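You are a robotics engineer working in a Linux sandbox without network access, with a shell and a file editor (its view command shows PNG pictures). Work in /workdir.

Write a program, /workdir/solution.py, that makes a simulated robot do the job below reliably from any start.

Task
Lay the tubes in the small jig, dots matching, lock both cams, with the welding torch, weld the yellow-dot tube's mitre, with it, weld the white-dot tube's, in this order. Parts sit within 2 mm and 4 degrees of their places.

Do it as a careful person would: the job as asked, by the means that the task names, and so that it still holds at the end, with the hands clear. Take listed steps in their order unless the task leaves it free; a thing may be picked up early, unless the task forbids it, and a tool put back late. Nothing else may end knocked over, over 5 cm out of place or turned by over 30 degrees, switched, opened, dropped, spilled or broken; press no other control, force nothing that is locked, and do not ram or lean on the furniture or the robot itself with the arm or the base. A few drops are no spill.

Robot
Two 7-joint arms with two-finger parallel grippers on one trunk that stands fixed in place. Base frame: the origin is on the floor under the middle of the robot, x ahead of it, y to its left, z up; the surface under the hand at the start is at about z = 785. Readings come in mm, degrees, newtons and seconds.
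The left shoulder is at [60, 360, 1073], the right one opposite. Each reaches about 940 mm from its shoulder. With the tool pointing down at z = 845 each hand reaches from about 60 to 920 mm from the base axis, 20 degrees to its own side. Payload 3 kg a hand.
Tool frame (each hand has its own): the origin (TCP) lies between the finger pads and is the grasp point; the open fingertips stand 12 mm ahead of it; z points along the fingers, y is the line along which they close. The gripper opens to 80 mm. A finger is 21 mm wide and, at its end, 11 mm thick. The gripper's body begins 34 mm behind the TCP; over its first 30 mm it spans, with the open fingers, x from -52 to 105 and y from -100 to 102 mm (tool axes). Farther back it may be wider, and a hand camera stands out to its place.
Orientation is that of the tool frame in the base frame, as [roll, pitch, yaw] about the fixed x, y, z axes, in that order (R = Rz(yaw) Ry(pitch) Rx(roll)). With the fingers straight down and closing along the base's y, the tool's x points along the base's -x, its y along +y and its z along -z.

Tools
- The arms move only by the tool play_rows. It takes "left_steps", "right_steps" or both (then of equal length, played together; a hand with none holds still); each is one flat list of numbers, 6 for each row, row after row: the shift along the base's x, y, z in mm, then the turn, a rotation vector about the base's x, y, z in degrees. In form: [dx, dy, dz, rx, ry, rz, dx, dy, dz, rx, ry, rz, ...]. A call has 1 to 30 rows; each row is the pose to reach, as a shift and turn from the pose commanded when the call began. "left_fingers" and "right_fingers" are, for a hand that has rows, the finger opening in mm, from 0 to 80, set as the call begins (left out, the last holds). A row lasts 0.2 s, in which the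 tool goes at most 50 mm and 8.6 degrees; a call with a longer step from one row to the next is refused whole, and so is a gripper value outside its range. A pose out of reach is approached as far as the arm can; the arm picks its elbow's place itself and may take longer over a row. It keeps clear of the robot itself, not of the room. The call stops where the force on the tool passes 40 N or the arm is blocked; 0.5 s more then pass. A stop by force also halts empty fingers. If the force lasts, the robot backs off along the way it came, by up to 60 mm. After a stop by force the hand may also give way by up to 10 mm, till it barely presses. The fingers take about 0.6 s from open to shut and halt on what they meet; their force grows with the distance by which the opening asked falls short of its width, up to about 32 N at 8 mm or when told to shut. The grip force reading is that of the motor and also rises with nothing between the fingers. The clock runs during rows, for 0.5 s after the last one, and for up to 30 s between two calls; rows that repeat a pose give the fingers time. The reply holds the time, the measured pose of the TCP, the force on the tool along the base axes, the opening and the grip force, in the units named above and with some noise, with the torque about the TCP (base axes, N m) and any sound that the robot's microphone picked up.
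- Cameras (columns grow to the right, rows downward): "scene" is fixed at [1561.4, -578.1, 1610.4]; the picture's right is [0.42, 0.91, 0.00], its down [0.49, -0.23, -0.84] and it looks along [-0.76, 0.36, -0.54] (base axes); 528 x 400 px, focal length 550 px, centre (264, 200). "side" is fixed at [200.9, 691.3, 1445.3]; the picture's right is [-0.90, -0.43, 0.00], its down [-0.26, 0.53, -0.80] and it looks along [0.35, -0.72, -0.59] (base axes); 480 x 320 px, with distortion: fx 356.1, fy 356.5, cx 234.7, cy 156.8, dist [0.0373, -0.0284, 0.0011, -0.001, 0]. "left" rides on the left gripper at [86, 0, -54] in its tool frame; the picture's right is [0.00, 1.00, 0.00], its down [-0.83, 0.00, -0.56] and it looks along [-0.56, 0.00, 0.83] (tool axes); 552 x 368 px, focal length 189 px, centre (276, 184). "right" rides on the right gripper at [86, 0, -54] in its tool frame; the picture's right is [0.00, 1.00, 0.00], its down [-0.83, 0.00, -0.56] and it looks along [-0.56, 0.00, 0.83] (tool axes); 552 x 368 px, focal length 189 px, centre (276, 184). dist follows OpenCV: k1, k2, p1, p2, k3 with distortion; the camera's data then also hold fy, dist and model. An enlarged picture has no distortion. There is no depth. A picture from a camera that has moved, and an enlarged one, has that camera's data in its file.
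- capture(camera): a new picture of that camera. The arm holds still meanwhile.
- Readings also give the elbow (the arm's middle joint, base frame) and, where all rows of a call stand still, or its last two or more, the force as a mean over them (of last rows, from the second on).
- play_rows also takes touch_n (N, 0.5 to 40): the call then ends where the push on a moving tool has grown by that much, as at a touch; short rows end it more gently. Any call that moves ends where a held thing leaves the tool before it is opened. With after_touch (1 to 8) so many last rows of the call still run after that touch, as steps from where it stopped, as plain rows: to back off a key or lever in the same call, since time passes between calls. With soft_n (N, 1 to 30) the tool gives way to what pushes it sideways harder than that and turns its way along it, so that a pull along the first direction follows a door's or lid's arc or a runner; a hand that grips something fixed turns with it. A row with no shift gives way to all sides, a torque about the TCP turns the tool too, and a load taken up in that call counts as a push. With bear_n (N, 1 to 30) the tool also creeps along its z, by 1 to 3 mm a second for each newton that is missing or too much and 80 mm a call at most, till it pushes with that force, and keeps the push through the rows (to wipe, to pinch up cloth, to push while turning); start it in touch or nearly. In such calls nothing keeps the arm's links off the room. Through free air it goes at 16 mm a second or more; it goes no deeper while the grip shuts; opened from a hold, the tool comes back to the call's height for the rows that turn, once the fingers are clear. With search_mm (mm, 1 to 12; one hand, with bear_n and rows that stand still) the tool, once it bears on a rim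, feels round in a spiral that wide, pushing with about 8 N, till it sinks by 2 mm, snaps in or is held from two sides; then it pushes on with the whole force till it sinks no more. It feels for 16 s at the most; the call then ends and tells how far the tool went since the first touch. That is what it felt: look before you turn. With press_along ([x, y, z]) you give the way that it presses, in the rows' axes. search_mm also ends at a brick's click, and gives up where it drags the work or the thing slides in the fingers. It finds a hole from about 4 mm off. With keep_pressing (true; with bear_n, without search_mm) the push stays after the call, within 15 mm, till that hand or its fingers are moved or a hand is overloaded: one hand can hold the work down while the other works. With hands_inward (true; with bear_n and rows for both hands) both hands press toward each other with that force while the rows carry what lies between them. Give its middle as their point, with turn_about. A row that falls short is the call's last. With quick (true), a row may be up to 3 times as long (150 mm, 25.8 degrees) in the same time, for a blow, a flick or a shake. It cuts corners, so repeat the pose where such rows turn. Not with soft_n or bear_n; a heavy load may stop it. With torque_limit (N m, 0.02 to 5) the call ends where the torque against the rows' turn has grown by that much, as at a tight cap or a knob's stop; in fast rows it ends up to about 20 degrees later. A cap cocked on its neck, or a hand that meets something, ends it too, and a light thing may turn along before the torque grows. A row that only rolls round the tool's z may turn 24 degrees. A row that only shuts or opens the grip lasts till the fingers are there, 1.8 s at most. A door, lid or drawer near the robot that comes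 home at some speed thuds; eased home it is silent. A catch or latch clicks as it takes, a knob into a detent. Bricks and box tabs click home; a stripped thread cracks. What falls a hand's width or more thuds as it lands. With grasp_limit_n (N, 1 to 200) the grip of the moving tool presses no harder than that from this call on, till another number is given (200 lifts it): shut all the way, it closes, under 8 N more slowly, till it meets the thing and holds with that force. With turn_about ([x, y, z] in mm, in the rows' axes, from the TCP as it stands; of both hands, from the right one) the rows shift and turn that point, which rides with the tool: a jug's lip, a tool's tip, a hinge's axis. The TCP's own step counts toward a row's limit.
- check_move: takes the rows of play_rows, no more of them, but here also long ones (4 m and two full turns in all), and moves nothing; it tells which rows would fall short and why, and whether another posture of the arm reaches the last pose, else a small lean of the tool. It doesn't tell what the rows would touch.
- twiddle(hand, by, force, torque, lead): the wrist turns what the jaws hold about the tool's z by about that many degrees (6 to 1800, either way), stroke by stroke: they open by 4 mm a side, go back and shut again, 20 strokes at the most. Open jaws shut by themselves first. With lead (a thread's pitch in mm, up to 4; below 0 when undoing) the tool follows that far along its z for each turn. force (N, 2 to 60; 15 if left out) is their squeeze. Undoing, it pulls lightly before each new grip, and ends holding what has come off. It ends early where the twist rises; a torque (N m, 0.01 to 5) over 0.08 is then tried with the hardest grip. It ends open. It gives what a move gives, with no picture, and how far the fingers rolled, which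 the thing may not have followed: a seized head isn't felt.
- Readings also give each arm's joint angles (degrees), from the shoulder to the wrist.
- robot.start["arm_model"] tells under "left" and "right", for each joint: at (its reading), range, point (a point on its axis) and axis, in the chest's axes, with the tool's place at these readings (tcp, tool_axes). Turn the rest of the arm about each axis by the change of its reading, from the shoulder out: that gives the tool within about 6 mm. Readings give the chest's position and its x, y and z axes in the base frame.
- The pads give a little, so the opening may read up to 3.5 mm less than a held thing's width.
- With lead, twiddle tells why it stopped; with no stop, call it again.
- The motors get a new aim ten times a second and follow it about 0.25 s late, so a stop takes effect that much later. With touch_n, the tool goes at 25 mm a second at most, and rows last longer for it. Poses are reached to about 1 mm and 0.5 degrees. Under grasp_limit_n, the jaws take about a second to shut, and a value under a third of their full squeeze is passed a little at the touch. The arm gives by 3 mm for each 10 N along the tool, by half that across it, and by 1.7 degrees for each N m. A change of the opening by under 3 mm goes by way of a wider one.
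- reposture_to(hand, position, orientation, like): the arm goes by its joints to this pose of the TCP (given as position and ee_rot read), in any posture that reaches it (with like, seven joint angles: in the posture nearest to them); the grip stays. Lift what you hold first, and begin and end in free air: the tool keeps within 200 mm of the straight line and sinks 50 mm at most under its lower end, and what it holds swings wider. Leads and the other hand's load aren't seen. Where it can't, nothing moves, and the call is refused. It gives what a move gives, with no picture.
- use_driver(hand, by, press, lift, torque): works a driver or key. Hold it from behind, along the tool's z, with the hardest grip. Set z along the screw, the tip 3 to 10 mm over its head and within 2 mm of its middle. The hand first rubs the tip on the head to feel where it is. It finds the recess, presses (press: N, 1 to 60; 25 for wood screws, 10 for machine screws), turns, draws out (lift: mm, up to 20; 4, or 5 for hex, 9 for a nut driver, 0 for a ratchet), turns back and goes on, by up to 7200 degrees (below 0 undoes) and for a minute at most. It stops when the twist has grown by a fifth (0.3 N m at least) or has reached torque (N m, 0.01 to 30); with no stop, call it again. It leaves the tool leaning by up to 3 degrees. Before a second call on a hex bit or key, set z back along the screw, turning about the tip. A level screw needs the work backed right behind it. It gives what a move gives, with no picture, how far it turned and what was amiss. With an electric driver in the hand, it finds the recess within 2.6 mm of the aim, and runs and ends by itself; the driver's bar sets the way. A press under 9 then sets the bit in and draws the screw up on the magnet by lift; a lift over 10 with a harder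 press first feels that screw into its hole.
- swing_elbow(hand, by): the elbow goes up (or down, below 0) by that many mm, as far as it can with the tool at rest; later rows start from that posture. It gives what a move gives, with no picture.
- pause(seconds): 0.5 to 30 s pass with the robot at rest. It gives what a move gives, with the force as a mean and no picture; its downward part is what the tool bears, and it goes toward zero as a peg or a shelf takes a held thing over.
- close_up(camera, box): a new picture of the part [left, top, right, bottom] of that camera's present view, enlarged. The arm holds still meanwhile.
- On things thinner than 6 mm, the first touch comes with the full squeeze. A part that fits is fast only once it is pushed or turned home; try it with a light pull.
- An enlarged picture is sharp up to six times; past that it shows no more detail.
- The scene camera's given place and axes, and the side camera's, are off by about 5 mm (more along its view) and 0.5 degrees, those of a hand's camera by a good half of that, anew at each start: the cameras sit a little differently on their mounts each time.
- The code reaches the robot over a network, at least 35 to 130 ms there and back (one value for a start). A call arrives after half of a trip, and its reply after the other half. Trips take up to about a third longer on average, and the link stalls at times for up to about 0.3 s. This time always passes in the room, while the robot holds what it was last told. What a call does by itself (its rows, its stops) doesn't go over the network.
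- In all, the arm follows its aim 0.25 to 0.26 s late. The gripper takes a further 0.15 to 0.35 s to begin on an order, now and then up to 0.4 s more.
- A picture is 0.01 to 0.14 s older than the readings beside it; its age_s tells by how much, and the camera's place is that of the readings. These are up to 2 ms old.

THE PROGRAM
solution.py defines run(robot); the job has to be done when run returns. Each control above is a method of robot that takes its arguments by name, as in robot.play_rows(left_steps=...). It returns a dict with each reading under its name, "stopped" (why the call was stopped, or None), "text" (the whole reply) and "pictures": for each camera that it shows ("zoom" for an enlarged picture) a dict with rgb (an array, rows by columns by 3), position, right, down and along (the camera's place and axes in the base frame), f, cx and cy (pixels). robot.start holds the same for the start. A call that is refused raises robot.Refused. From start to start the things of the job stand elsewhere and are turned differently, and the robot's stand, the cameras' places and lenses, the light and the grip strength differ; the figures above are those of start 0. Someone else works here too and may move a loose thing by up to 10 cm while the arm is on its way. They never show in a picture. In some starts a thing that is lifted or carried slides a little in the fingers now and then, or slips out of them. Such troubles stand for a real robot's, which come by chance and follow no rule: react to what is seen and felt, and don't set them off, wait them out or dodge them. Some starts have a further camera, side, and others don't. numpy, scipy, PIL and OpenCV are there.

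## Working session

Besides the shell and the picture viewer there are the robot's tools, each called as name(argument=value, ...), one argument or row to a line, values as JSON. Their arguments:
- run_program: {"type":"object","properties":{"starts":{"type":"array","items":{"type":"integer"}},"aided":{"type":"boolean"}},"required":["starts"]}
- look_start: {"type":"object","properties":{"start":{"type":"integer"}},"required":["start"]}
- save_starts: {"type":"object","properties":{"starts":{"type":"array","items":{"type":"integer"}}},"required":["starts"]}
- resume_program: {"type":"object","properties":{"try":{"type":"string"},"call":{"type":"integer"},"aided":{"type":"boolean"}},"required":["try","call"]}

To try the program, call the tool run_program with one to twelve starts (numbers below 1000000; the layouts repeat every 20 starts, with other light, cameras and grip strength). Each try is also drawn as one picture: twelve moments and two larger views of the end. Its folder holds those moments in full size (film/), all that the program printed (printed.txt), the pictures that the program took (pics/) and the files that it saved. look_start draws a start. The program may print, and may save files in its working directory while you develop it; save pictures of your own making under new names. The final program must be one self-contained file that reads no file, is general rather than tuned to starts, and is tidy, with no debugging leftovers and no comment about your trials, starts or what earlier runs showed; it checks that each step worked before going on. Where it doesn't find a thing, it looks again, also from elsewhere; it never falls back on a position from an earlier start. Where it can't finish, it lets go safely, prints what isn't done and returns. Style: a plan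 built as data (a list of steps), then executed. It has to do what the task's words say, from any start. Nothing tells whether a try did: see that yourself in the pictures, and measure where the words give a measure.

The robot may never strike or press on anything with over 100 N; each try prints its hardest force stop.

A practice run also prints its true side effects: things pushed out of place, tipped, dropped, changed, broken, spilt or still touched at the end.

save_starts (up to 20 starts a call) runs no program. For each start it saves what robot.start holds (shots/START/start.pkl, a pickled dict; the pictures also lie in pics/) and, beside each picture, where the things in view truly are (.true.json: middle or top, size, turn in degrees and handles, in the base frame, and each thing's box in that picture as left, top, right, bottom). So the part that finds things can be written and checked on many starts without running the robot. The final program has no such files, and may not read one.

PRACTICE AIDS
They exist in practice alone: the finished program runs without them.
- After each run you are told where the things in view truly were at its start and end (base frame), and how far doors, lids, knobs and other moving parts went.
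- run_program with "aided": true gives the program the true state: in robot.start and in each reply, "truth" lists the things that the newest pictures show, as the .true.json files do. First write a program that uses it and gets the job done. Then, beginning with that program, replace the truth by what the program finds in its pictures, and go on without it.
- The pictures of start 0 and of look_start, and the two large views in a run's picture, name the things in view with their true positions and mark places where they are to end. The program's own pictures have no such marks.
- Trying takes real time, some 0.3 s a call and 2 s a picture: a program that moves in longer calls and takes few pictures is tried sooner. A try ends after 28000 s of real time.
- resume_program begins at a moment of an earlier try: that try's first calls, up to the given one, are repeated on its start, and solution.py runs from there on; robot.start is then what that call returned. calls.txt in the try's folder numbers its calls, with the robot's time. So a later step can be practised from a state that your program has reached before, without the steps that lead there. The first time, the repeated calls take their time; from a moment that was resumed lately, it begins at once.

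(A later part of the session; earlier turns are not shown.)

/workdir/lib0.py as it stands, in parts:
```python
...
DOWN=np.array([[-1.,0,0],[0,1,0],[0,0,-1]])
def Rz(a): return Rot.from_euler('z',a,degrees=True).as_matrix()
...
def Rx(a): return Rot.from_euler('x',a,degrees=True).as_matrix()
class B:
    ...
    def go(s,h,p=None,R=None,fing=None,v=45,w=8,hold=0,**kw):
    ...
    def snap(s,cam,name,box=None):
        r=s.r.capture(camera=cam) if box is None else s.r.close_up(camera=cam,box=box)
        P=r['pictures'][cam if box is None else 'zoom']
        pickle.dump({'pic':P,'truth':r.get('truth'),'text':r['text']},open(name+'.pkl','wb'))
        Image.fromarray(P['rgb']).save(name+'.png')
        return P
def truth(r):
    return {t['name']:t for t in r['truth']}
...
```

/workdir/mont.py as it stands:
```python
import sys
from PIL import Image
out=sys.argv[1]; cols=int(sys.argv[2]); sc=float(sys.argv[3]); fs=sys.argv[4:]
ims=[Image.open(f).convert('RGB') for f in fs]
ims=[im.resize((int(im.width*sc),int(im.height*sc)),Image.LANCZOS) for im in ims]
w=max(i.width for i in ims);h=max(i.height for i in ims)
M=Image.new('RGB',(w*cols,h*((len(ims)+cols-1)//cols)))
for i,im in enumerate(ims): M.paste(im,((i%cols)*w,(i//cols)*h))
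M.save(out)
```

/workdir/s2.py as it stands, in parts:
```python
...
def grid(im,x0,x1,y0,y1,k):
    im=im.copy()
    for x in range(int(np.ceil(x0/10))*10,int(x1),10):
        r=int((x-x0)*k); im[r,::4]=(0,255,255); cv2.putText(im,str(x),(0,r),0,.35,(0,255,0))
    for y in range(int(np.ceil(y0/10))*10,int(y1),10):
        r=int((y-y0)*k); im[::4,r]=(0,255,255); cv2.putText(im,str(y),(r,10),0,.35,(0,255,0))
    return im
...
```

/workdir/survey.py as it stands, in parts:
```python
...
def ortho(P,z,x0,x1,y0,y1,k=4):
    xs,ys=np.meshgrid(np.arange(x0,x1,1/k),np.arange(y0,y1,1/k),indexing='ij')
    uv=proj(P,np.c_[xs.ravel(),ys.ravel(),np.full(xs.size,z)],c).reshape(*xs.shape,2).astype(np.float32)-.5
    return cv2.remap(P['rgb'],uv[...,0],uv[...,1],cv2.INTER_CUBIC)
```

```bash
cd /workdir; python3 mont.py v/a.png 3 1 runs/004_start1/c?.png runs/004_start4/c?.png shots/21/pics/000_scene.png shots/24/pics/000_scene.png; python3 - <<'E'
import json,glob,pickle
for s in range(40):
    c=[t for f in glob.glob(f'shots/{s}/pics/*.true.json') for t in json.load(open(f))['things'] if t['name']=='torch cable']
    d=pickle.load(open(f'shots/{s}/start.pkl','rb'))
    print(s,c[0]['centre'] if c else None,list(d['pictures']),d['pictures']['left']['f'],d['pictures']['left']['rgb'].shape,d['pictures']['scene']['rgb'].shape,d['pictures']['scene']['position'])
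E
```

```text
0 [949.0, -390.0, 858.0] ['scene', 'right', 'left', 'side'] 189.3 (368, 552, 3) (400, 528, 3) [1561.4 -578.1 1610.4]
1 [531.0, -333.0, 822.0] ['scene', 'right', 'left', 'side'] 189.3 (368, 552, 3) (400, 528, 3) [ 357.4 -764.7 1732.9]
2 None ['scene', 'right', 'left', 'side'] 189.3 (368, 552, 3) (400, 528, 3) [ 213.6 -874.9 1595.8]
3 None ['scene', 'right', 'left', 'side'] 189.3 (368, 552, 3) (400, 528, 3) [ 920.3 -866.  1505.6]
4 None ['scene', 'right', 'left', 'side'] 189.3 (368, 552, 3) (400, 528, 3) [1125.3 -539.  1666.6]
5 [922.0, -379.0, 852.0] ['scene', 'right', 'left', 'side'] 189.3 (368, 552, 3) (400, 528, 3) [ 572.5  798.2 1540. ]
6 None ['scene', 'right', 'left', 'side'] 189.3 (368, 552, 3) (400, 528, 3) [ 624.5 -949.4 1550.7]
7 None ['scene', 'right', 'left', 'side'] 189.3 (368, 552, 3) (400, 528, 3) [1234.9 -366.1 1592.7]
8 None ['scene', 'right', 'left', 'side'] 189.3 (368, 552, 3) (400, 528, 3) [1229.6 -677.6 1893.5]
9 [717.0, -277.0, 824.0] ['scene', 'right', 'left', 'side'] 189.3 (368, 552, 3) (400, 528, 3) [1013.4 -561.2 1705.2]
10 None ['scene', 'right', 'left', 'side'] 189.3 (368, 552, 3) (400, 528, 3) [ 866.8 -754.1 1541.7]
11 None ['scene', 'right', 'left', 'side'] 189.3 (368, 552, 3) (400, 528, 3) [ 858.9 -482.9 1761.1]
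12 None ['scene', 'right', 'left', 'side'] 189.3 (368, 552, 3) (400, 528, 3) [ 526.  -829.  1584.2]
13 [904.0, -282.0, 861.0] ['scene', 'right', 'left', 'side'] 189.3 (368, 552, 3) (400, 528, 3) [ 671.1 1042.7 1730.6]
14 None ['scene', 'right', 'left', 'side'] 189.3 (368, 552, 3) (400, 528, 3) [1135.8 -619.  1559.3]
15 None ['scene', 'right', 'left', 'side'] 189.3 (368, 552, 3) (400, 528, 3) [1198.5  528.  2011.5]
16 None ['scene', 'right', 'left', 'side'] 189.3 (368, 552, 3) (400, 528, 3) [ 182.2 -722.4 1525.7]
17 None ['scene', 'right', 'left', 'side'] 189.3 (368, 552, 3) (400, 528, 3) [ 337.  -729.9 1721.2]
18 [895.0, -297.0, 857.0] ['scene', 'right', 'left', 'side'] 189.3 (368, 552, 3) (400, 528, 3) [1729.  -119.8 2138. ]
19 None ['scene', 'right', 'left', 'side'] 189.3 (368, 552, 3) (400, 528, 3) [ 961.4  671.1 1632.8]
20 None ['scene', 'right', 'left', 'side'] 189.3 (368, 552, 3) (400, 528, 3) [1001.7 -585.7 1662. ]
21 [531.0, -333.0, 822.0] ['scene', 'right', 'left', 'side'] 189.3 (368, 552, 3) (400, 528, 3) [ 183.  -976.2 1463.4]
22 [815.0, -464.0, 850.0] ['scene', 'right', 'left', 'side'] 189.3 (368, 552, 3) (400, 528, 3) [1018.9 -493.1 1658.5]
23 None ['scene', 'right', 'left', 'side'] 189.3 (368, 552, 3) (400, 528, 3) [ 900.5 -721.2 1684.3]
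24 [710.0, -282.0, 824.0] ['scene', 'right', 'left', 'side'] 189.3 (368, 552, 3) (400, 528, 3) [1073.8  689.3 1525.3]
25 None ['scene', 'right', 'left', 'side'] 189.3 (368, 552, 3) (400, 528, 3) [ 836.9 -571.6 1721.6]
26 None ['scene', 'right', 'left', 'side'] 189.3 (368, 552, 3) (400, 528, 3) [1214.2 -622.  1558.4]
27 None ['scene', 'right', 'left', 'side'] 189.3 (368, 552, 3) (400, 528, 3) [ 995.6  382.5 1739. ]
28 None ['scene', 'right', 'left', 'side'] 189.3 (368, 552, 3) (400, 528, 3) [ 930.9  216.1 1783.4]
29 [717.0, -277.0, 824.0] ['scene', 'right', 'left', 'side'] 189.3 (368, 552, 3) (400, 528, 3) [1215.7 -491.9 1589.7]
30 None ['scene', 'right', 'left', 'side'] 189.3 (368, 552, 3) (400, 528, 3) [1788.1 -311.8 2170.3]
31 None ['scene', 'right', 'left', 'side'] 189.3 (368, 552, 3) (400, 528, 3) [ 190.7 -869.  1554.5]
32 [832.0, -409.0, 853.0] ['scene', 'right', 'left', 'side'] 189.3 (368, 552, 3) (400, 528, 3) [ 300.  -896.6 1473.9]
33 None ['scene', 'right', 'left', 'side'] 189.3 (368, 552, 3) (400, 528, 3) [ 236.8 -750.7 1557.2]
34 None ['scene', 'right', 'left', 'side'] 189.3 (368, 552, 3) (400, 528, 3) [1044.2 -726.7 1552.5]
35 [954.0, -341.0, 860.0] ['scene', 'right', 'left', 'side'] 189.3 (368, 552, 3) (400, 528, 3) [ 601.9  728.7 1648.3]
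36 None ['scene', 'right', 'left', 'side'] 189.3 (368, 552, 3) (400, 528, 3) [ 763.6  824.7 1475.1]
37 [851.0, -449.0, 859.0] ['scene', 'right', 'left', 'side'] 189.3 (368, 552, 3) (400, 528, 3) [ 162.5 -876.2 1513.2]
38 None ['scene', 'right', 'left', 'side'] 189.3 (368, 552, 3) (400, 528, 3) [1209.8  101.5 1589. ]
39 None ['scene', 'right', 'left', 'side'] 189.3 (368, 552, 3) (400, 528, 3) [1321.8 -599.4 1876.1]
```

View /workdir/v/a.png

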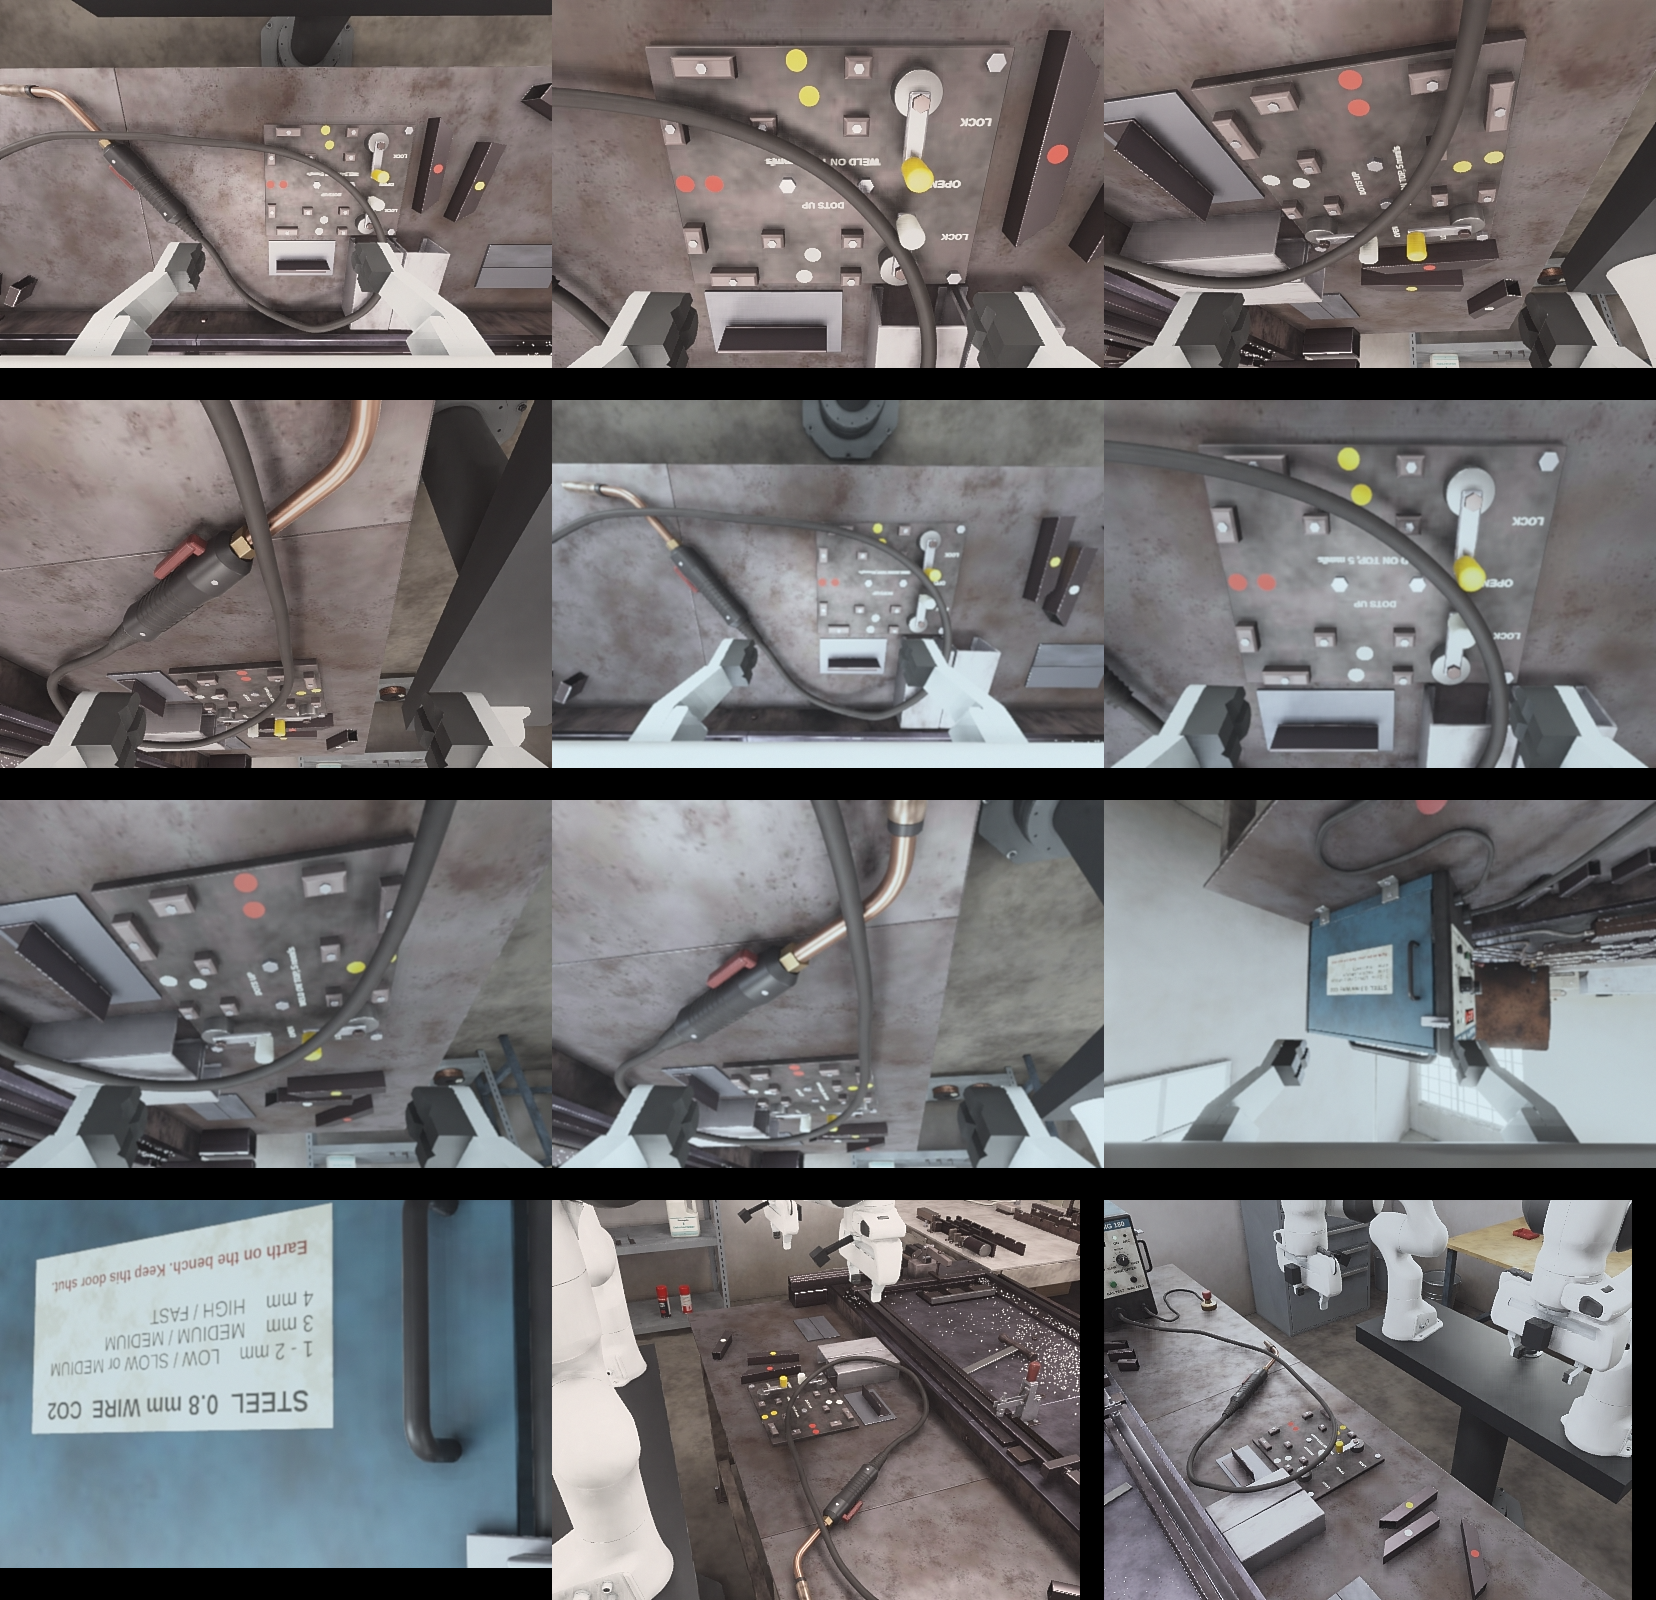

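```bash
cd /workdir; cat > s3.py <<'E'
import survey
from s2 import *
b=(440,720,-570,-240)
L=lambda n:pickle.load(open(f'runs/002_start0/{n}.pkl','rb'))['pic']
o=ortho(L('t1'),802,*b,4)
for n in ['t2','t3']:
    a=ortho(L(n),802,*b,4); m=cv2.erode((a.sum(2)>0).astype(np.uint8),np.ones((5,5)))>0; o[m]=a[m]
Image.fromarray(grid(o,*b,4)).save('v/a.png')
print([t for t in pickle.load(open('runs/002_start0/t1.pkl','rb'))['truth'] if 'torch' in t['name'] or 'nozz' in t['name']])
E
python3 s3.py
```

```text
[{'name': 'welding torch', 'centre': [583.0, -399.0, 801.0], 'size': [247.0, 37.0, 299.0], 'yaw': -1.0, 'tilt': 93, 'foot_top_z': [768.0, 834.0], 'handles': [[611.0, -333.0, 804.0]]}, {'name': 'torch trigger', 'centre': [593.0, -380.0, 801.0], 'handles': [[607.0, -375.0, 801.0]], 'moves': 'turns', 'axis': [0.05, -0.06, 1.0], 'pivot': [573.0, -389.0, 802.0], 'now': -0.0, 'shut_open': [0.0, 8.0]}, {'name': 'gas nozzle', 'centre': [466.0, -520.0, 800.0], 'size': [19.0, 19.0, 53.0], 'yaw': -1.0, 'tilt': 93, 'foot_top_z': [788.0, 811.0]}, {'name': 'torch cable', 'centre': [949.0, -390.0, 858.0], 'corners': [[1217.0, -261.0, 856.0], [974.0, -82.0, 887.0], [749.0, -702.0, 849.0], [775.0, -922.0, 840.0]], 'top_z': 888.0}]
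```

View /workdir/v/a.png

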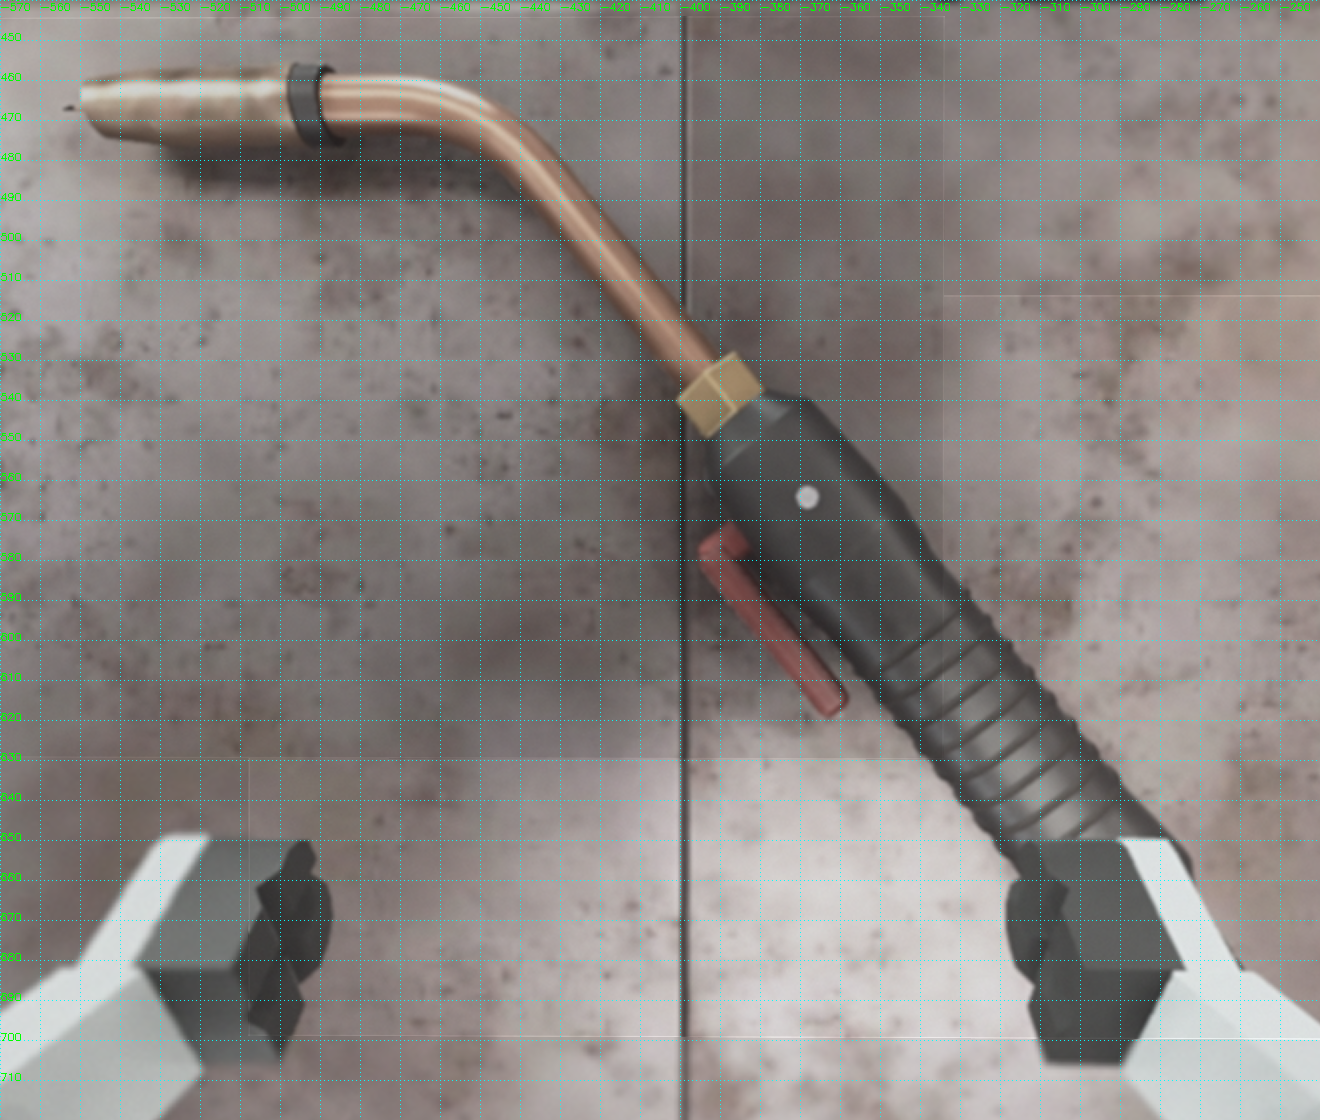

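```bash
cd /workdir; cat lib0.py > solution.py; cat >> solution.py <<'E'
def st(b,tag,cam='right'):
    r=b.r.capture(camera=cam); T=truth(r)
    print(tag,'gap',r['right_finger_gap'],'grip',r['right_grip_force'],'F',r['right_wrist_force'],'M',r['right_ft_torque'],'trig',T.get('torch trigger',{}).get('now'),{k:v for k,v in T.get('welding torch',{}).items() if k in('centre','yaw','tilt','handles')}, [l for l in b.last['text'].split('\n') if 'sound' in l or 'heard' in l])
def run(robot):
    b=B(robot)
    T=truth(robot.start)
    H=np.array(T['welding torch']['handles'][0]); a=40+1+T['welding torch']['yaw']
    u=Rz(a)@[1,0,0]; v=Rz(a)@[0,1,0]
    R=Rz(a+180)@DOWN
    R=Rz(a)@DOWN
    g=H-27*u-7*v; g[2]=802
    b.go('right',g+[0,0,100],R)
    b.go('right',g,R,v=20,hold=2)
    st(b,'open')
    for f in [2,4,6,8,11,14,18,24,32]:
        b.go('right',fing=0,grasp_limit_n=f,hold=7)
        st(b,f)
    b.snap('right','g0')
    b.go('right',fing=0,grasp_limit_n=4,hold=7); st(b,'back to 4')
    b.go('right',fing=70,grasp_limit_n=200,hold=4); st(b,'open')
    g=H+5*u; g[2]=802
    b.go('right',g,hold=2)
    b.go('right',fing=0,hold=5); st(b,'handle')
    b.snap('right','g1')
    for dz in [10,30,80,160]:
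        b.go('right',g+[0,0,dz],v=20,hold=4); st(b,dz)
    b.snap('scene','g2')
    b.go('right',g+[0,0,260],Rx(45)@R,v=20,w=5,hold=4); st(b,'45');b.snap('scene','g3')
    b.go('right',g+[0,0,300],Rx(90)@R,v=20,w=5,hold=4); st(b,'90');b.snap('scene','g4')
    b.go('right',g+[0,100,300],Rz(-45)@Rx(90)@R,v=20,w=5,hold=4); st(b,'yaw45');b.snap('scene','g5')
    b.go('right',g+[0,100,300],Rz(-90)@Rx(90)@R,v=20,w=5,hold=4); st(b,'yaw90');b.snap('scene','g6')
    print(b.last['text'])
E
```

```text
(no output)
```

run_program(
  starts=[0],
  aided=true,
)

```text
start 0: the program crashed; ended at 4 s after 3 calls; force stops 0; side effects: none; picture: runs/006_start0/film.png
truly, at the start (base frame, mm): mitred bar middle [576.0, 131.0, 797.0], turned 91.0 degrees; yellow-dot tube middle [558.0, 191.0, 797.0], turned -5.0 degrees; white-dot tube middle [537.0, 298.0, 797.0], turned 149.0 degrees; welding torch middle [583.0, -399.0, 801.0], turned -1.0 degrees; torch trigger middle [593.0, -380.0, 801.0], turned to -0.0 degrees (shut 0.0, open 8.0); angle bracket middle [787.0, -100.0, 804.0], turned -90.0 degrees; butt joint plate middle [764.0, 340.0, 787.0], turned -90.0 degrees; fillet base plate middle [770.0, -100.0, 787.0], turned -90.0 degrees; white cam lever middle [670.0, 10.0, 811.0], turned to 90.0 degrees (shut 0.0, open 90.0); yellow cam lever middle [560.0, 10.0, 811.0], turned to 90.0 degrees (shut 0.0, open 90.0); butt joint plate middle [816.0, 340.0, 787.0], turned -90.0 degrees; near clamp arm middle [969.0, -331.0, 900.0], turned to 1.3 degrees (shut 0.0, open 85.0); near clamp handle middle [1001.0, -331.0, 950.0], turned to -0.0 degrees (shut 0.0, open 60.0); near frame rail middle [945.0, -58.0, 869.0], turned -90.0 degrees; channel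 offcut middle [810.0, 29.0, 810.0], turned -90.0 degrees; torch cable middle [949.0, -390.0, 858.0]
truly, at the end (base frame, mm): mitred bar middle [576.0, 131.0, 797.0], turned 91.0 degrees; yellow-dot tube middle [558.0, 191.0, 797.0], turned -5.0 degrees; white-dot tube middle [537.0, 298.0, 797.0], turned 149.0 degrees; welding torch middle [583.0, -399.0, 801.0], turned -1.0 degrees; torch trigger middle [593.0, -380.0, 801.0], turned to -0.0 degrees (shut 0.0, open 8.0); gas nozzle middle [466.0, -520.0, 800.0], turned -1.0 degrees; fillet base plate middle [770.0, -100.0, 787.0], turned -90.0 degrees; angle bracket middle [787.0, -100.0, 804.0], turned -90.0 degrees; butt joint plate middle [764.0, 340.0, 787.0], turned -90.0 degrees; torch cable middle [949.0, -390.0, 858.0]; yellow cam lever middle [560.0, 10.0, 811.0], turned to 90.0 degrees (shut 0.0, open 90.0); white cam lever middle [670.0, 10.0, 811.0], turned to 90.0 degrees (shut 0.0, open 90.0); near clamp arm middle [969.0, -331.0, 900.0], turned to 1.3 degrees (shut 0.0, open 85.0); butt joint plate middle [816.0, 340.0, 787.0], turned -90.0 degrees; tube offcut middle [838.0, -670.0, 800.0], turned -35.0 degrees; first ram pusher middle [952.0, -516.0, 877.0], slid to 21.7 (shut 0.0, open 25.0)
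truly, parts that move: torch trigger turns from 0 (shut) to 8 (open) degrees: -0 at the start, -0 to -0 on the way, -0 at the end; white cam lever turns from 0 (shut) to 90 (open) degrees: 90 at the start, 90 to 90 on the way, 90 at the end; yellow cam lever turns from 0 (shut) to 90 (open) degrees: 90 at the start, 90 to 90 on the way, 90 at the end; near clamp arm turns from 0 (shut) to 85 (open) degrees: 1.3 at the start, 1.3 to 1.3 on the way, 1.3 at the end; near clamp handle turns from 0 (shut) to 60 (open) degrees: -0 at the start, -0 to -0 on the way, -0 at the end; first ram pusher slides from 0 (shut) to 25 (open) mm: 21.7 at the start, 21.7 to 21.7 on the way, 21.7 at the end
Traceback (most recent call last):
  File "solution.py", line 58, in run
    st(b,'open')
    ~~^^^^^^^^^^
  File "solution.py", line 47, in st
    print(tag,'gap',r['right_finger_gap'],'grip',r['right_grip_force'],'F',r['right_wrist_force'],'M',r['right_ft_torque'],'trig',T.get('torch trigger',{}).get('now'),{k:v for k,v in T.get('welding torch',{}).items() if k in('centre','yaw','tilt','handles')}, [l for l in b.last['text'].split('\n') if 'sound' in l or 'heard' in l])
                    ~^^^^^^^^^^^^^^^^^^^^
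KeyError: 'right_finger_gap'
```

```bash
cd /workdir; sed -i "s/r=b.r.capture(camera=cam); T=truth(r)/r=b.r.capture(camera=cam); T=truth(r); print(r['text'][:80]); r=b.last/" solution.py
```

```text
(no output)
```

run_program(
  starts=[0],
  aided=true,
)

```text
start 0: the program ran to its end; ended at 54 s after 51 calls; force stops 0; side effects: none; picture: runs/007_start0/film.png
truly, at the start (base frame, mm): mitred bar middle [576.0, 131.0, 797.0], turned 91.0 degrees; yellow-dot tube middle [558.0, 191.0, 797.0], turned -5.0 degrees; white-dot tube middle [537.0, 298.0, 797.0], turned 149.0 degrees; welding torch middle [583.0, -399.0, 801.0], turned -1.0 degrees; torch trigger middle [593.0, -380.0, 801.0], turned to -0.0 degrees (shut 0.0, open 8.0); angle bracket middle [787.0, -100.0, 804.0], turned -90.0 degrees; butt joint plate middle [764.0, 340.0, 787.0], turned -90.0 degrees; fillet base plate middle [770.0, -100.0, 787.0], turned -90.0 degrees; white cam lever middle [670.0, 10.0, 811.0], turned to 90.0 degrees (shut 0.0, open 90.0); yellow cam lever middle [560.0, 10.0, 811.0], turned to 90.0 degrees (shut 0.0, open 90.0); butt joint plate middle [816.0, 340.0, 787.0], turned -90.0 degrees; near clamp arm middle [969.0, -331.0, 900.0], turned to 1.3 degrees (shut 0.0, open 85.0); near clamp handle middle [1001.0, -331.0, 950.0], turned to -0.0 degrees (shut 0.0, open 60.0); near frame rail middle [945.0, -58.0, 869.0], turned -90.0 degrees; channel offcut middle [810.0, 29.0, 810.0], turned -90.0 degrees; torch cable middle [949.0, -390.0, 858.0]
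truly, at the end (base frame, mm): mitred bar middle [576.0, 131.0, 797.0], turned 91.0 degrees; yellow-dot tube middle [558.0, 191.0, 797.0], turned -5.0 degrees; white-dot tube middle [537.0, 298.0, 797.0], turned 149.0 degrees; welding torch middle [579.0, -214.0, 1036.0], turned -52.0 degrees; torch trigger middle [589.0, -220.0, 1055.0], turned to -0.0 degrees (shut 0.0, open 8.0); gas nozzle middle [485.0, -135.0, 921.0], turned -52.0 degrees; butt joint plate middle [764.0, 340.0, 787.0], turned -90.0 degrees; angle bracket middle [787.0, -100.0, 804.0], turned -90.0 degrees; fillet base plate middle [770.0, -100.0, 787.0], turned -90.0 degrees; white cam lever middle [670.0, 10.0, 811.0], turned to 90.0 degrees (shut 0.0, open 90.0); yellow cam lever middle [560.0, 10.0, 811.0], turned to 90.0 degrees (shut 0.0, open 90.0); butt joint plate middle [816.0, 340.0, 787.0], turned -90.0 degrees; torch cable middle [939.0, -470.0, 997.0]; near clamp arm middle [969.0, -331.0, 900.0], turned to 1.3 degrees (shut 0.0, open 85.0); near clamp handle middle [1001.0, -331.0, 950.0], turned to -0.0 degrees (shut 0.0, open 60.0); box section offcut middle [830.0, 542.0, 812.0], turned 0.0 degrees
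truly, parts that move: torch trigger turns from 0 (shut) to 8 (open) degrees: -0 at the start, -0 to 8 on the way, -0 at the end; white cam lever turns from 0 (shut) to 90 (open) degrees: 90 at the start, 90 to 90 on the way, 90 at the end; yellow cam lever turns from 0 (shut) to 90 (open) degrees: 90 at the start, 90 to 90 on the way, 90 at the end; near clamp arm turns from 0 (shut) to 85 (open) degrees: 1.3 at the start, 1.3 to 1.3 on the way, 1.3 at the end; near clamp handle turns from 0 (shut) to 60 (open) degrees: -0 at the start, -0 to -0 on the way, -0 at the end; first ram pusher slides from 0 (shut) to 25 (open) mm: 21.7 at the start, 21.7 to 21.7 on the way, 21.7 at the end
 0.2, -0.3] M [-0.02, 0.0, 0.03] trig -0.0 {'centre': [582.0, -398.0, 802.0], 'yaw': -1.0, 'tilt': 92, 'handles': [[611.0, -332.0, 803.0]]} []
taken
10 gap 34.4 grip 31.6 F [-0.1, 0.0, -6.6] M [-0.01, -0.03, -0.01] trig -0.0 {'centre': [583.0, -399.0, 807.0], 'yaw': 0.0, 'tilt': 95, 'handles': [[611.0, -332.0, 813.0]]} []
taken
30 gap 34.4 grip 32.0 F [-0.6, 0.5, -5.3] M [0.01, -0.02, 0.06] trig -0.0 {'centre': [583.0, -399.0, 826.0], 'yaw': 0.0, 'tilt': 95, 'handles': [[611.0, -332.0, 833.0]]} []
taken
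80 gap 34.4 grip 31.6 F [0.3, -0.2, -5.8] M [0.0, 0.08, 0.03] trig -0.0 {'centre': [584.0, -400.0, 876.0], 'yaw': 0.0, 'tilt': 95, 'handles': [[612.0, -333.0, 882.0]]} []
taken
160 gap 34.4 grip 31.8 F [0.9, 0.3, -5.5] M [-0.03, 0.13, -0.03] trig -0.0 {'centre': [584.0, -400.0, 957.0], 'yaw': 0.0, 'tilt': 95, 'handles': [[611.0, -333.0, 963.0]]} []
taken
45 gap 34.4 grip 32.1 F [-0.9, -1.0, -6.3] M [-0.11, 0.26, 0.04] trig -0.0 {'centre': [583.0, -382.0, 1019.0], 'yaw': 3.0, 'tilt': 134, 'handles': [[612.0, -333.0, 1064.0]]} []
taken
90 gap 34.4 grip 32.3 F [0.5, 0.6, -6.2] M [-0.11, 0.32, 0.15] trig -0.0 {'centre': [583.0, -338.0, 1033.0], 'yaw': 6.0, 'tilt': 178, 'handles': [[612.0, -333.0, 1099.0]]} []
taken
yaw45 gap 34.4 grip 31.8 F [0.0, -0.4, -6.8] M [0.01, 0.27, 0.31] trig -0.0 {'centre': [575.0, -228.0, 1036.0], 'yaw': -30.0, 'tilt': 168, 'handles': [[608.0, -232.0, 1100.0]]} []
taken
yaw90 gap 34.4 grip 31.6 F [0.5, 0.8, -5.8] M [0.04, 0.19, 0.4] trig -0.0 {'centre': [579.0, -214.0, 1036.0], 'yaw': -52.0, 'tilt': 168, 'handles': [[608.0, -230.0, 1100.0]]} []
clock: 54.1
left_position: [584.2, 340.3, 1100.5]
left_ee_rot: [-180.0, 0.0, -180.0]
left_wrist_force: [0.1, 0.8, -0.6]
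left_ft_torque: [0.01, 0.01, 0.0]
left_finger_gap: 80.1
left_grip_force: 0.1
left_joint angles: [2.5, -5.2, -0.3, 120.2, 0.0, 65.0, 2.1]
left_elbow: [114.5, 357.8, 1395.1]
right_position: [614.7, -229.5, 1102.0]
right_ee_rot: [89.9, 39.9, 112.4]
right_wrist_force: [0.5, 0.8, -5.8]
right_ft_torque: [0.04, 0.19, 0.4]
right_finger_gap: 34.4
right_grip_force: 31.6
right_joint angles: [-6.9, -9.7, 17.7, 143.9, 163.5, 46.6, -115.4]
right_elbow: [89.9, -336.2, 1396.6]
right hand out of reach, approached as far as the arm can: row 6 (row 6: joint 5 at its end (1 is at the shoulder); short by 0.0 mm and 7.0 degrees)
right joints allow a turn about the tool's z of: [240.0, -120.0]
chest position: [0.2, 0.1, 1072.9]
chest axes: [[1.0, 0.0, -0.0001], [0.0, 1.0, 0.0], [0.0001, 0.0, 1.0]]
```

```bash
cd /workdir; R=runs/007_start0; grep -v taken $R/printed.txt | head -14; python3 mont.py v/a.png 3 1 $R/g?.png
```

```text
open gap 80.0 grip 0.1 F [-0.3, 0.6, -0.1] M [0.02, -0.02, -0.02] trig -0.0 {'centre': [583.0, -399.0, 801.0], 'yaw': -1.0, 'tilt': 93, 'handles': [[611.0, -333.0, 804.0]]} []
2 gap 47.1 grip 3.8 F [-0.3, 0.7, -0.3] M [-0.01, 0.03, 0.01] trig 1.2 {'centre': [583.0, -399.0, 802.0], 'yaw': -1.0, 'tilt': 92, 'handles': [[611.0, -332.0, 804.0]]} []
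4 gap 47.1 grip 3.4 F [-0.2, 0.5, 0.1] M [0.04, 0.0, 0.01] trig 1.2 {'centre': [583.0, -399.0, 802.0], 'yaw': -1.0, 'tilt': 92, 'handles': [[611.0, -332.0, 804.0]]} []
6 gap 47.1 grip 4.3 F [-0.7, 0.7, 0.8] M [0.02, 0.03, 0.04] trig 1.2 {'centre': [583.0, -399.0, 802.0], 'yaw': -1.0, 'tilt': 92, 'handles': [[611.0, -332.0, 804.0]]} []
8 gap 44.6 grip 5.9 F [-0.1, 0.8, 0.1] M [-0.04, 0.01, 0.0] trig 6.6 {'centre': [583.0, -400.0, 802.0], 'yaw': -1.0, 'tilt': 92, 'handles': [[612.0, -334.0, 804.0]]} ['heard: click']
11 gap 43.4 grip 9.1 F [0.2, -0.4, 0.1] M [0.02, 0.03, 0.01] trig 8.0 {'centre': [583.0, -401.0, 802.0], 'yaw': -1.0, 'tilt': 92, 'handles': [[612.0, -334.0, 804.0]]} []
14 gap 43.6 grip 12.7 F [0.1, -0.5, 0.3] M [-0.02, -0.01, -0.02] trig 8.0 {'centre': [583.0, -401.0, 802.0], 'yaw': -1.0, 'tilt': 92, 'handles': [[612.0, -334.0, 804.0]]} []
18 gap 43.6 grip 19.4 F [1.1, 0.0, 0.6] M [-0.03, -0.01, 0.03] trig 8.0 {'centre': [583.0, -401.0, 802.0], 'yaw': -1.0, 'tilt': 92, 'handles': [[612.0, -334.0, 804.0]]} []
24 gap 43.6 grip 18.7 F [0.0, -0.1, 0.5] M [-0.03, -0.01, 0.02] trig 8.0 {'centre': [583.0, -401.0, 802.0], 'yaw': -1.0, 'tilt': 92, 'handles': [[612.0, -334.0, 804.0]]} []
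32 gap 43.4 grip 31.4 F [0.4, -0.3, 1.0] M [0.07, -0.04, 0.04] trig 8.0 {'centre': [583.0, -401.0, 802.0], 'yaw': -1.0, 'tilt': 92, 'handles': [[612.0, -334.0, 803.0]]} []
back to 4 gap 44.1 grip 5.5 F [0.9, 0.0, 0.0] M [-0.06, 0.01, 0.08] trig 7.2 {'centre': [583.0, -400.0, 802.0], 'yaw': -2.0, 'tilt': 92, 'handles': [[612.0, -334.0, 803.0]]} []
open gap 70.2 grip 0.1 F [0.2, -0.1, 0.1] M [0.0, -0.03, 0.01] trig -0.0 {'centre': [583.0, -399.0, 802.0], 'yaw': -1.0, 'tilt': 92, 'handles': [[612.0, -332.0, 803.0]]} []
handle gap 34.4 grip 32.2 F [-0.4, 0.2, -0.3] M [-0.02, 0.0, 0.03] trig -0.0 {'centre': [582.0, -398.0, 802.0], 'yaw': -1.0, 'tilt': 92, 'handles': [[611.0, -332.0, 803.0]]} []
10 gap 34.4 grip 31.6 F [-0.1, 0.0, -6.6] M [-0.01, -0.03, -0.01] trig -0.0 {'centre': [583.0, -399.0, 807.0], 'yaw': 0.0, 'tilt': 95, 'handles': [[611.0, -332.0, 813.0]]} []
```

View /workdir/v/a.png

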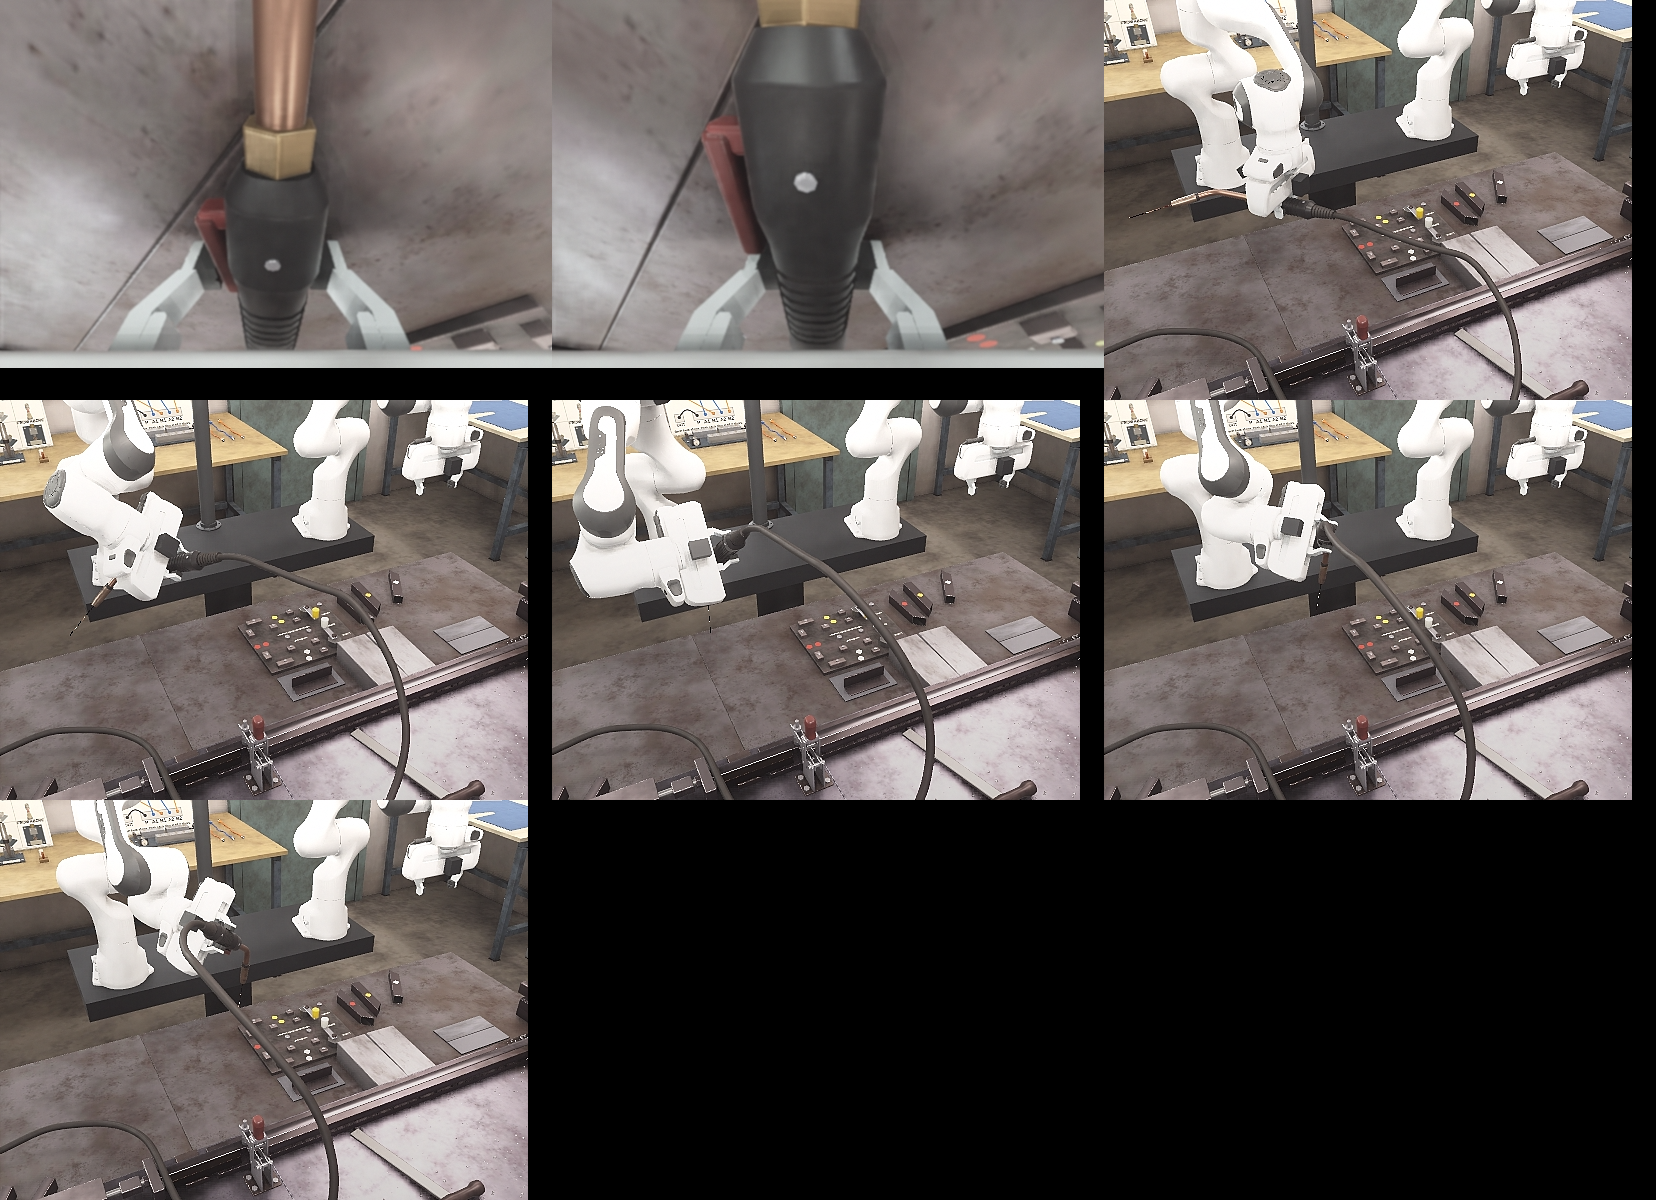

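```bash
cd /workdir; cat > lib1.py <<'E'
import numpy as np, pickle
from scipy.spatial.transform import Rotation as Rot
from PIL import Image
np.set_printoptions(precision=2,suppress=True,linewidth=200)
DOWN=np.array([[-1.,0,0],[0,1,0],[0,0,-1]])
def Rz(a): return Rot.from_euler('z',a,degrees=True).as_matrix()
def Ry(a): return Rot.from_euler('y',a,degrees=True).as_matrix()
def Rx(a): return Rot.from_euler('x',a,degrees=True).as_matrix()
def Rv(v): return Rot.from_rotvec(v,degrees=True).as_matrix()
def rv(R): return Rot.from_matrix(R).as_rotvec(degrees=True)
def wrap(a): return (a+180)%360-180
class B:
    def __init__(s,robot):
        s.r=robot; s.last=robot.start
        if 'left_position' not in s.last: s.last=robot.pause(seconds=0.5)
    def p(s,h): return np.array(s.last[h+'_position'],float)
    def R(s,h): return Rot.from_euler('xyz',s.last[h+'_ee_rot'],degrees=True).as_matrix()
    def q(s,h): return np.array(s.last[h+'_joint angles'])
    def F(s,h): return np.array(s.last[h+'_wrist_force'])
    def M(s,h): return np.array(s.last[h+'_ft_torque'])
    def play(s,**a):
        s.last=s.r.play_rows(**a)
        ex=[l for l in s.last['text'].split('\n') if not any(l.startswith(k) for k in('clock','left_','right_','chest','left joints','right joints'))]
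        if ex: print('   !',s.last['clock'],ex)
        return s.last
    def path(s,h,poses,fing=None,**kw):
        for i in range(0,len(poses),30):
            p0,R0=s.p(h),s.R(h)
            a={h+'_steps':[float(x) for p,R in poses[i:i+30] for x in np.r_[p-p0,rv(R@R0.T)]]}
            if fing is not None: a[h+'_fingers']=fing
            s.play(**a,**kw)
            if s.last['stopped']: break
        return s.last
    def go(s,h,p=None,R=None,fing=None,v=40,w=7,hold=0,turn=None,**kw):
        p0,R0=s.p(h),s.R(h)
        p=p0 if p is None else np.array(p,float); R=R0 if R is None else R
        d=p-p0; r=rv(R@R0.T) if turn is None else np.array([0,0,turn])
        n=max(1,int(np.ceil(max(np.linalg.norm(d)/v,np.linalg.norm(r)/w))))
        ts=[min(1,(i+1)/n) for i in range(n+hold)]
        return s.path(h,[(p0+d*t,Rv(r*t)@R0) for t in ts],fing,**kw)
    def settle(s,h,p,R,n=2):
        for i in range(n):
            e=np.array(p)-s.p(h); er=rv(R@s.R(h).T)
            print('   err',e,er)
            if np.linalg.norm(e)<.25 and np.linalg.norm(er)<.15: break
            s.go(h,p,R,hold=1)
    def snap(s,cam,name,box=None):
        r=s.r.capture(camera=cam) if box is None else s.r.close_up(camera=cam,box=box)
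        P=r['pictures'][cam if box is None else 'zoom']
        pickle.dump({'pic':P,'truth':r.get('truth'),'text':r['text'],'last':{k:v for k,v in s.last.items() if k!='pictures'}},open(name+'.pkl','wb'))
        Image.fromarray(P['rgb']).save(name+'.png')
        return truth(r)
def truth(r):
    return {t['name']:t for t in r.get('truth') or []}
def look(b,h,tgt,dist,yaw,tilt):
    R=Rz(yaw)@Ry(34-tilt)@DOWN
    along=R@np.array([-0.56,0,0.83]); along/=np.linalg.norm(along)
    cam=np.array(tgt)-along*dist
    b.go(h,cam-R@[86,0,-54],R,hold=1)
def yaw_of(R): return np.degrees(np.arctan2(-R[1,0],-R[0,0]))
E
cat lib1.py > solution.py; cat >> solution.py <<'E'
def run(robot):
    b=B(robot); h='left'
    T=truth(robot.start)
    c=(np.array(T['white cam lever']['pivot'])+T['yellow cam lever']['pivot'])/2
    O=np.array([round(c[0]/5)*5+.3,c[1]-147.4,796])
    b.go('right',[550,-400,1100])
    for name,at,off in [('mitred bar',(0,0.8),0),('yellow-dot tube',(-67.5,59.5),-16),('white-dot tube',(67.5,59.5),-16)]:
        t=T[name]; yaw=t['yaw']
        g=np.array(t['centre'])+Rz(yaw)@[off,0,0]; g[2]=803
        base=yaw+(90 if 'bar' in name else 0)
        gy=(base+90)%180-90
        py=wrap(gy+(-90-yaw))
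        if py>100: py-=360
        print(name,gy,py)
        R=Rz(gy)@DOWN
        b.go(h,np.r_[g[:2],900],R,fing=38,turn=gy-(yaw_of(b.R(h))+200)%360+200 if False else None)
        b.go(h,g+[0,0,30],R); b.settle(h,g+[0,0,30],R)
        b.go(h,g,R,v=10,touch_n=8); b.settle(h,g,R)
        b.go(h,fing=0,hold=3); print('grip',b.last[h+'_finger_gap'],b.last[h+'_grip_force'],b.F(h),b.M(h),b.p(h)-g)
        b.go(h,np.r_[g[:2],900],R,v=20)
        print('lift',b.F(h),b.M(h)); b.snap(h,'held_'+name[0])
        P=O+[at[0],at[1]-off,18]; R=Rz(py)@DOWN
        b.go(h,np.r_[P[:2],900],R,turn=py-gy)
        b.go(h,P+[0,0,20],R,v=20); b.settle(h,P+[0,0,20],R,3)
        b.snap(h,'over_'+name[0])
        b.go(h,P-[0,0,2],R,v=3,touch_n=6); print('placed',b.p(h)-P,b.F(h),b.M(h),b.q(h))
        b.go(h,fing=36,hold=2)
        b.go(h,np.r_[P[:2],920],R,v=20)
        b.go(h,np.r_[P[:2],920],Rz(0)@DOWN,turn=-py)
        print(b.snap(h,'done_'+name[0]).get(name))
    for name,sg in [('yellow cam lever',1),('white cam lever',-1)]:
        piv=O+[-67.5*sg,147.5,0]
        def pose(a):
            return piv+Rz(a*sg)@[45*sg,0,0]+[0,0,37],Rz(a*sg-(45*sg))@DOWN if False else Rz(a*sg)@DOWN
        p,R=pose(0)
        b.go(h,p+[0,0,70],R,fing=30); b.go(h,p+[0,0,25],R); b.settle(h,p+[0,0,25],R)
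        b.go(h,p,R,v=5,touch_n=8)
        b.go(h,fing=0,hold=3); print('knob',b.last[h+'_finger_gap'],b.F(h),b.M(h),b.p(h)-p)
        for a0 in range(0,90,15):
            b.path(h,[pose(a) for a in np.arange(a0+3,a0+16,3)])
            print(a0+15,b.F(h),b.M(h),b.p(h)-pose(a0+15)[0],b.snap(h,'cam').get(name,{}).get('now'))
        b.go(h,fing=30,hold=2)
        b.go(h,b.p(h)+[0,0,80]); b.go(h,R=DOWN)
    look(b,h,O+[0,70,0],260,0,25); print(b.snap(h,'fin',[126,84,426,284]))
    b.go(h,[500,300,1050],DOWN,fing=80)
E
```

```text
(no output)
```

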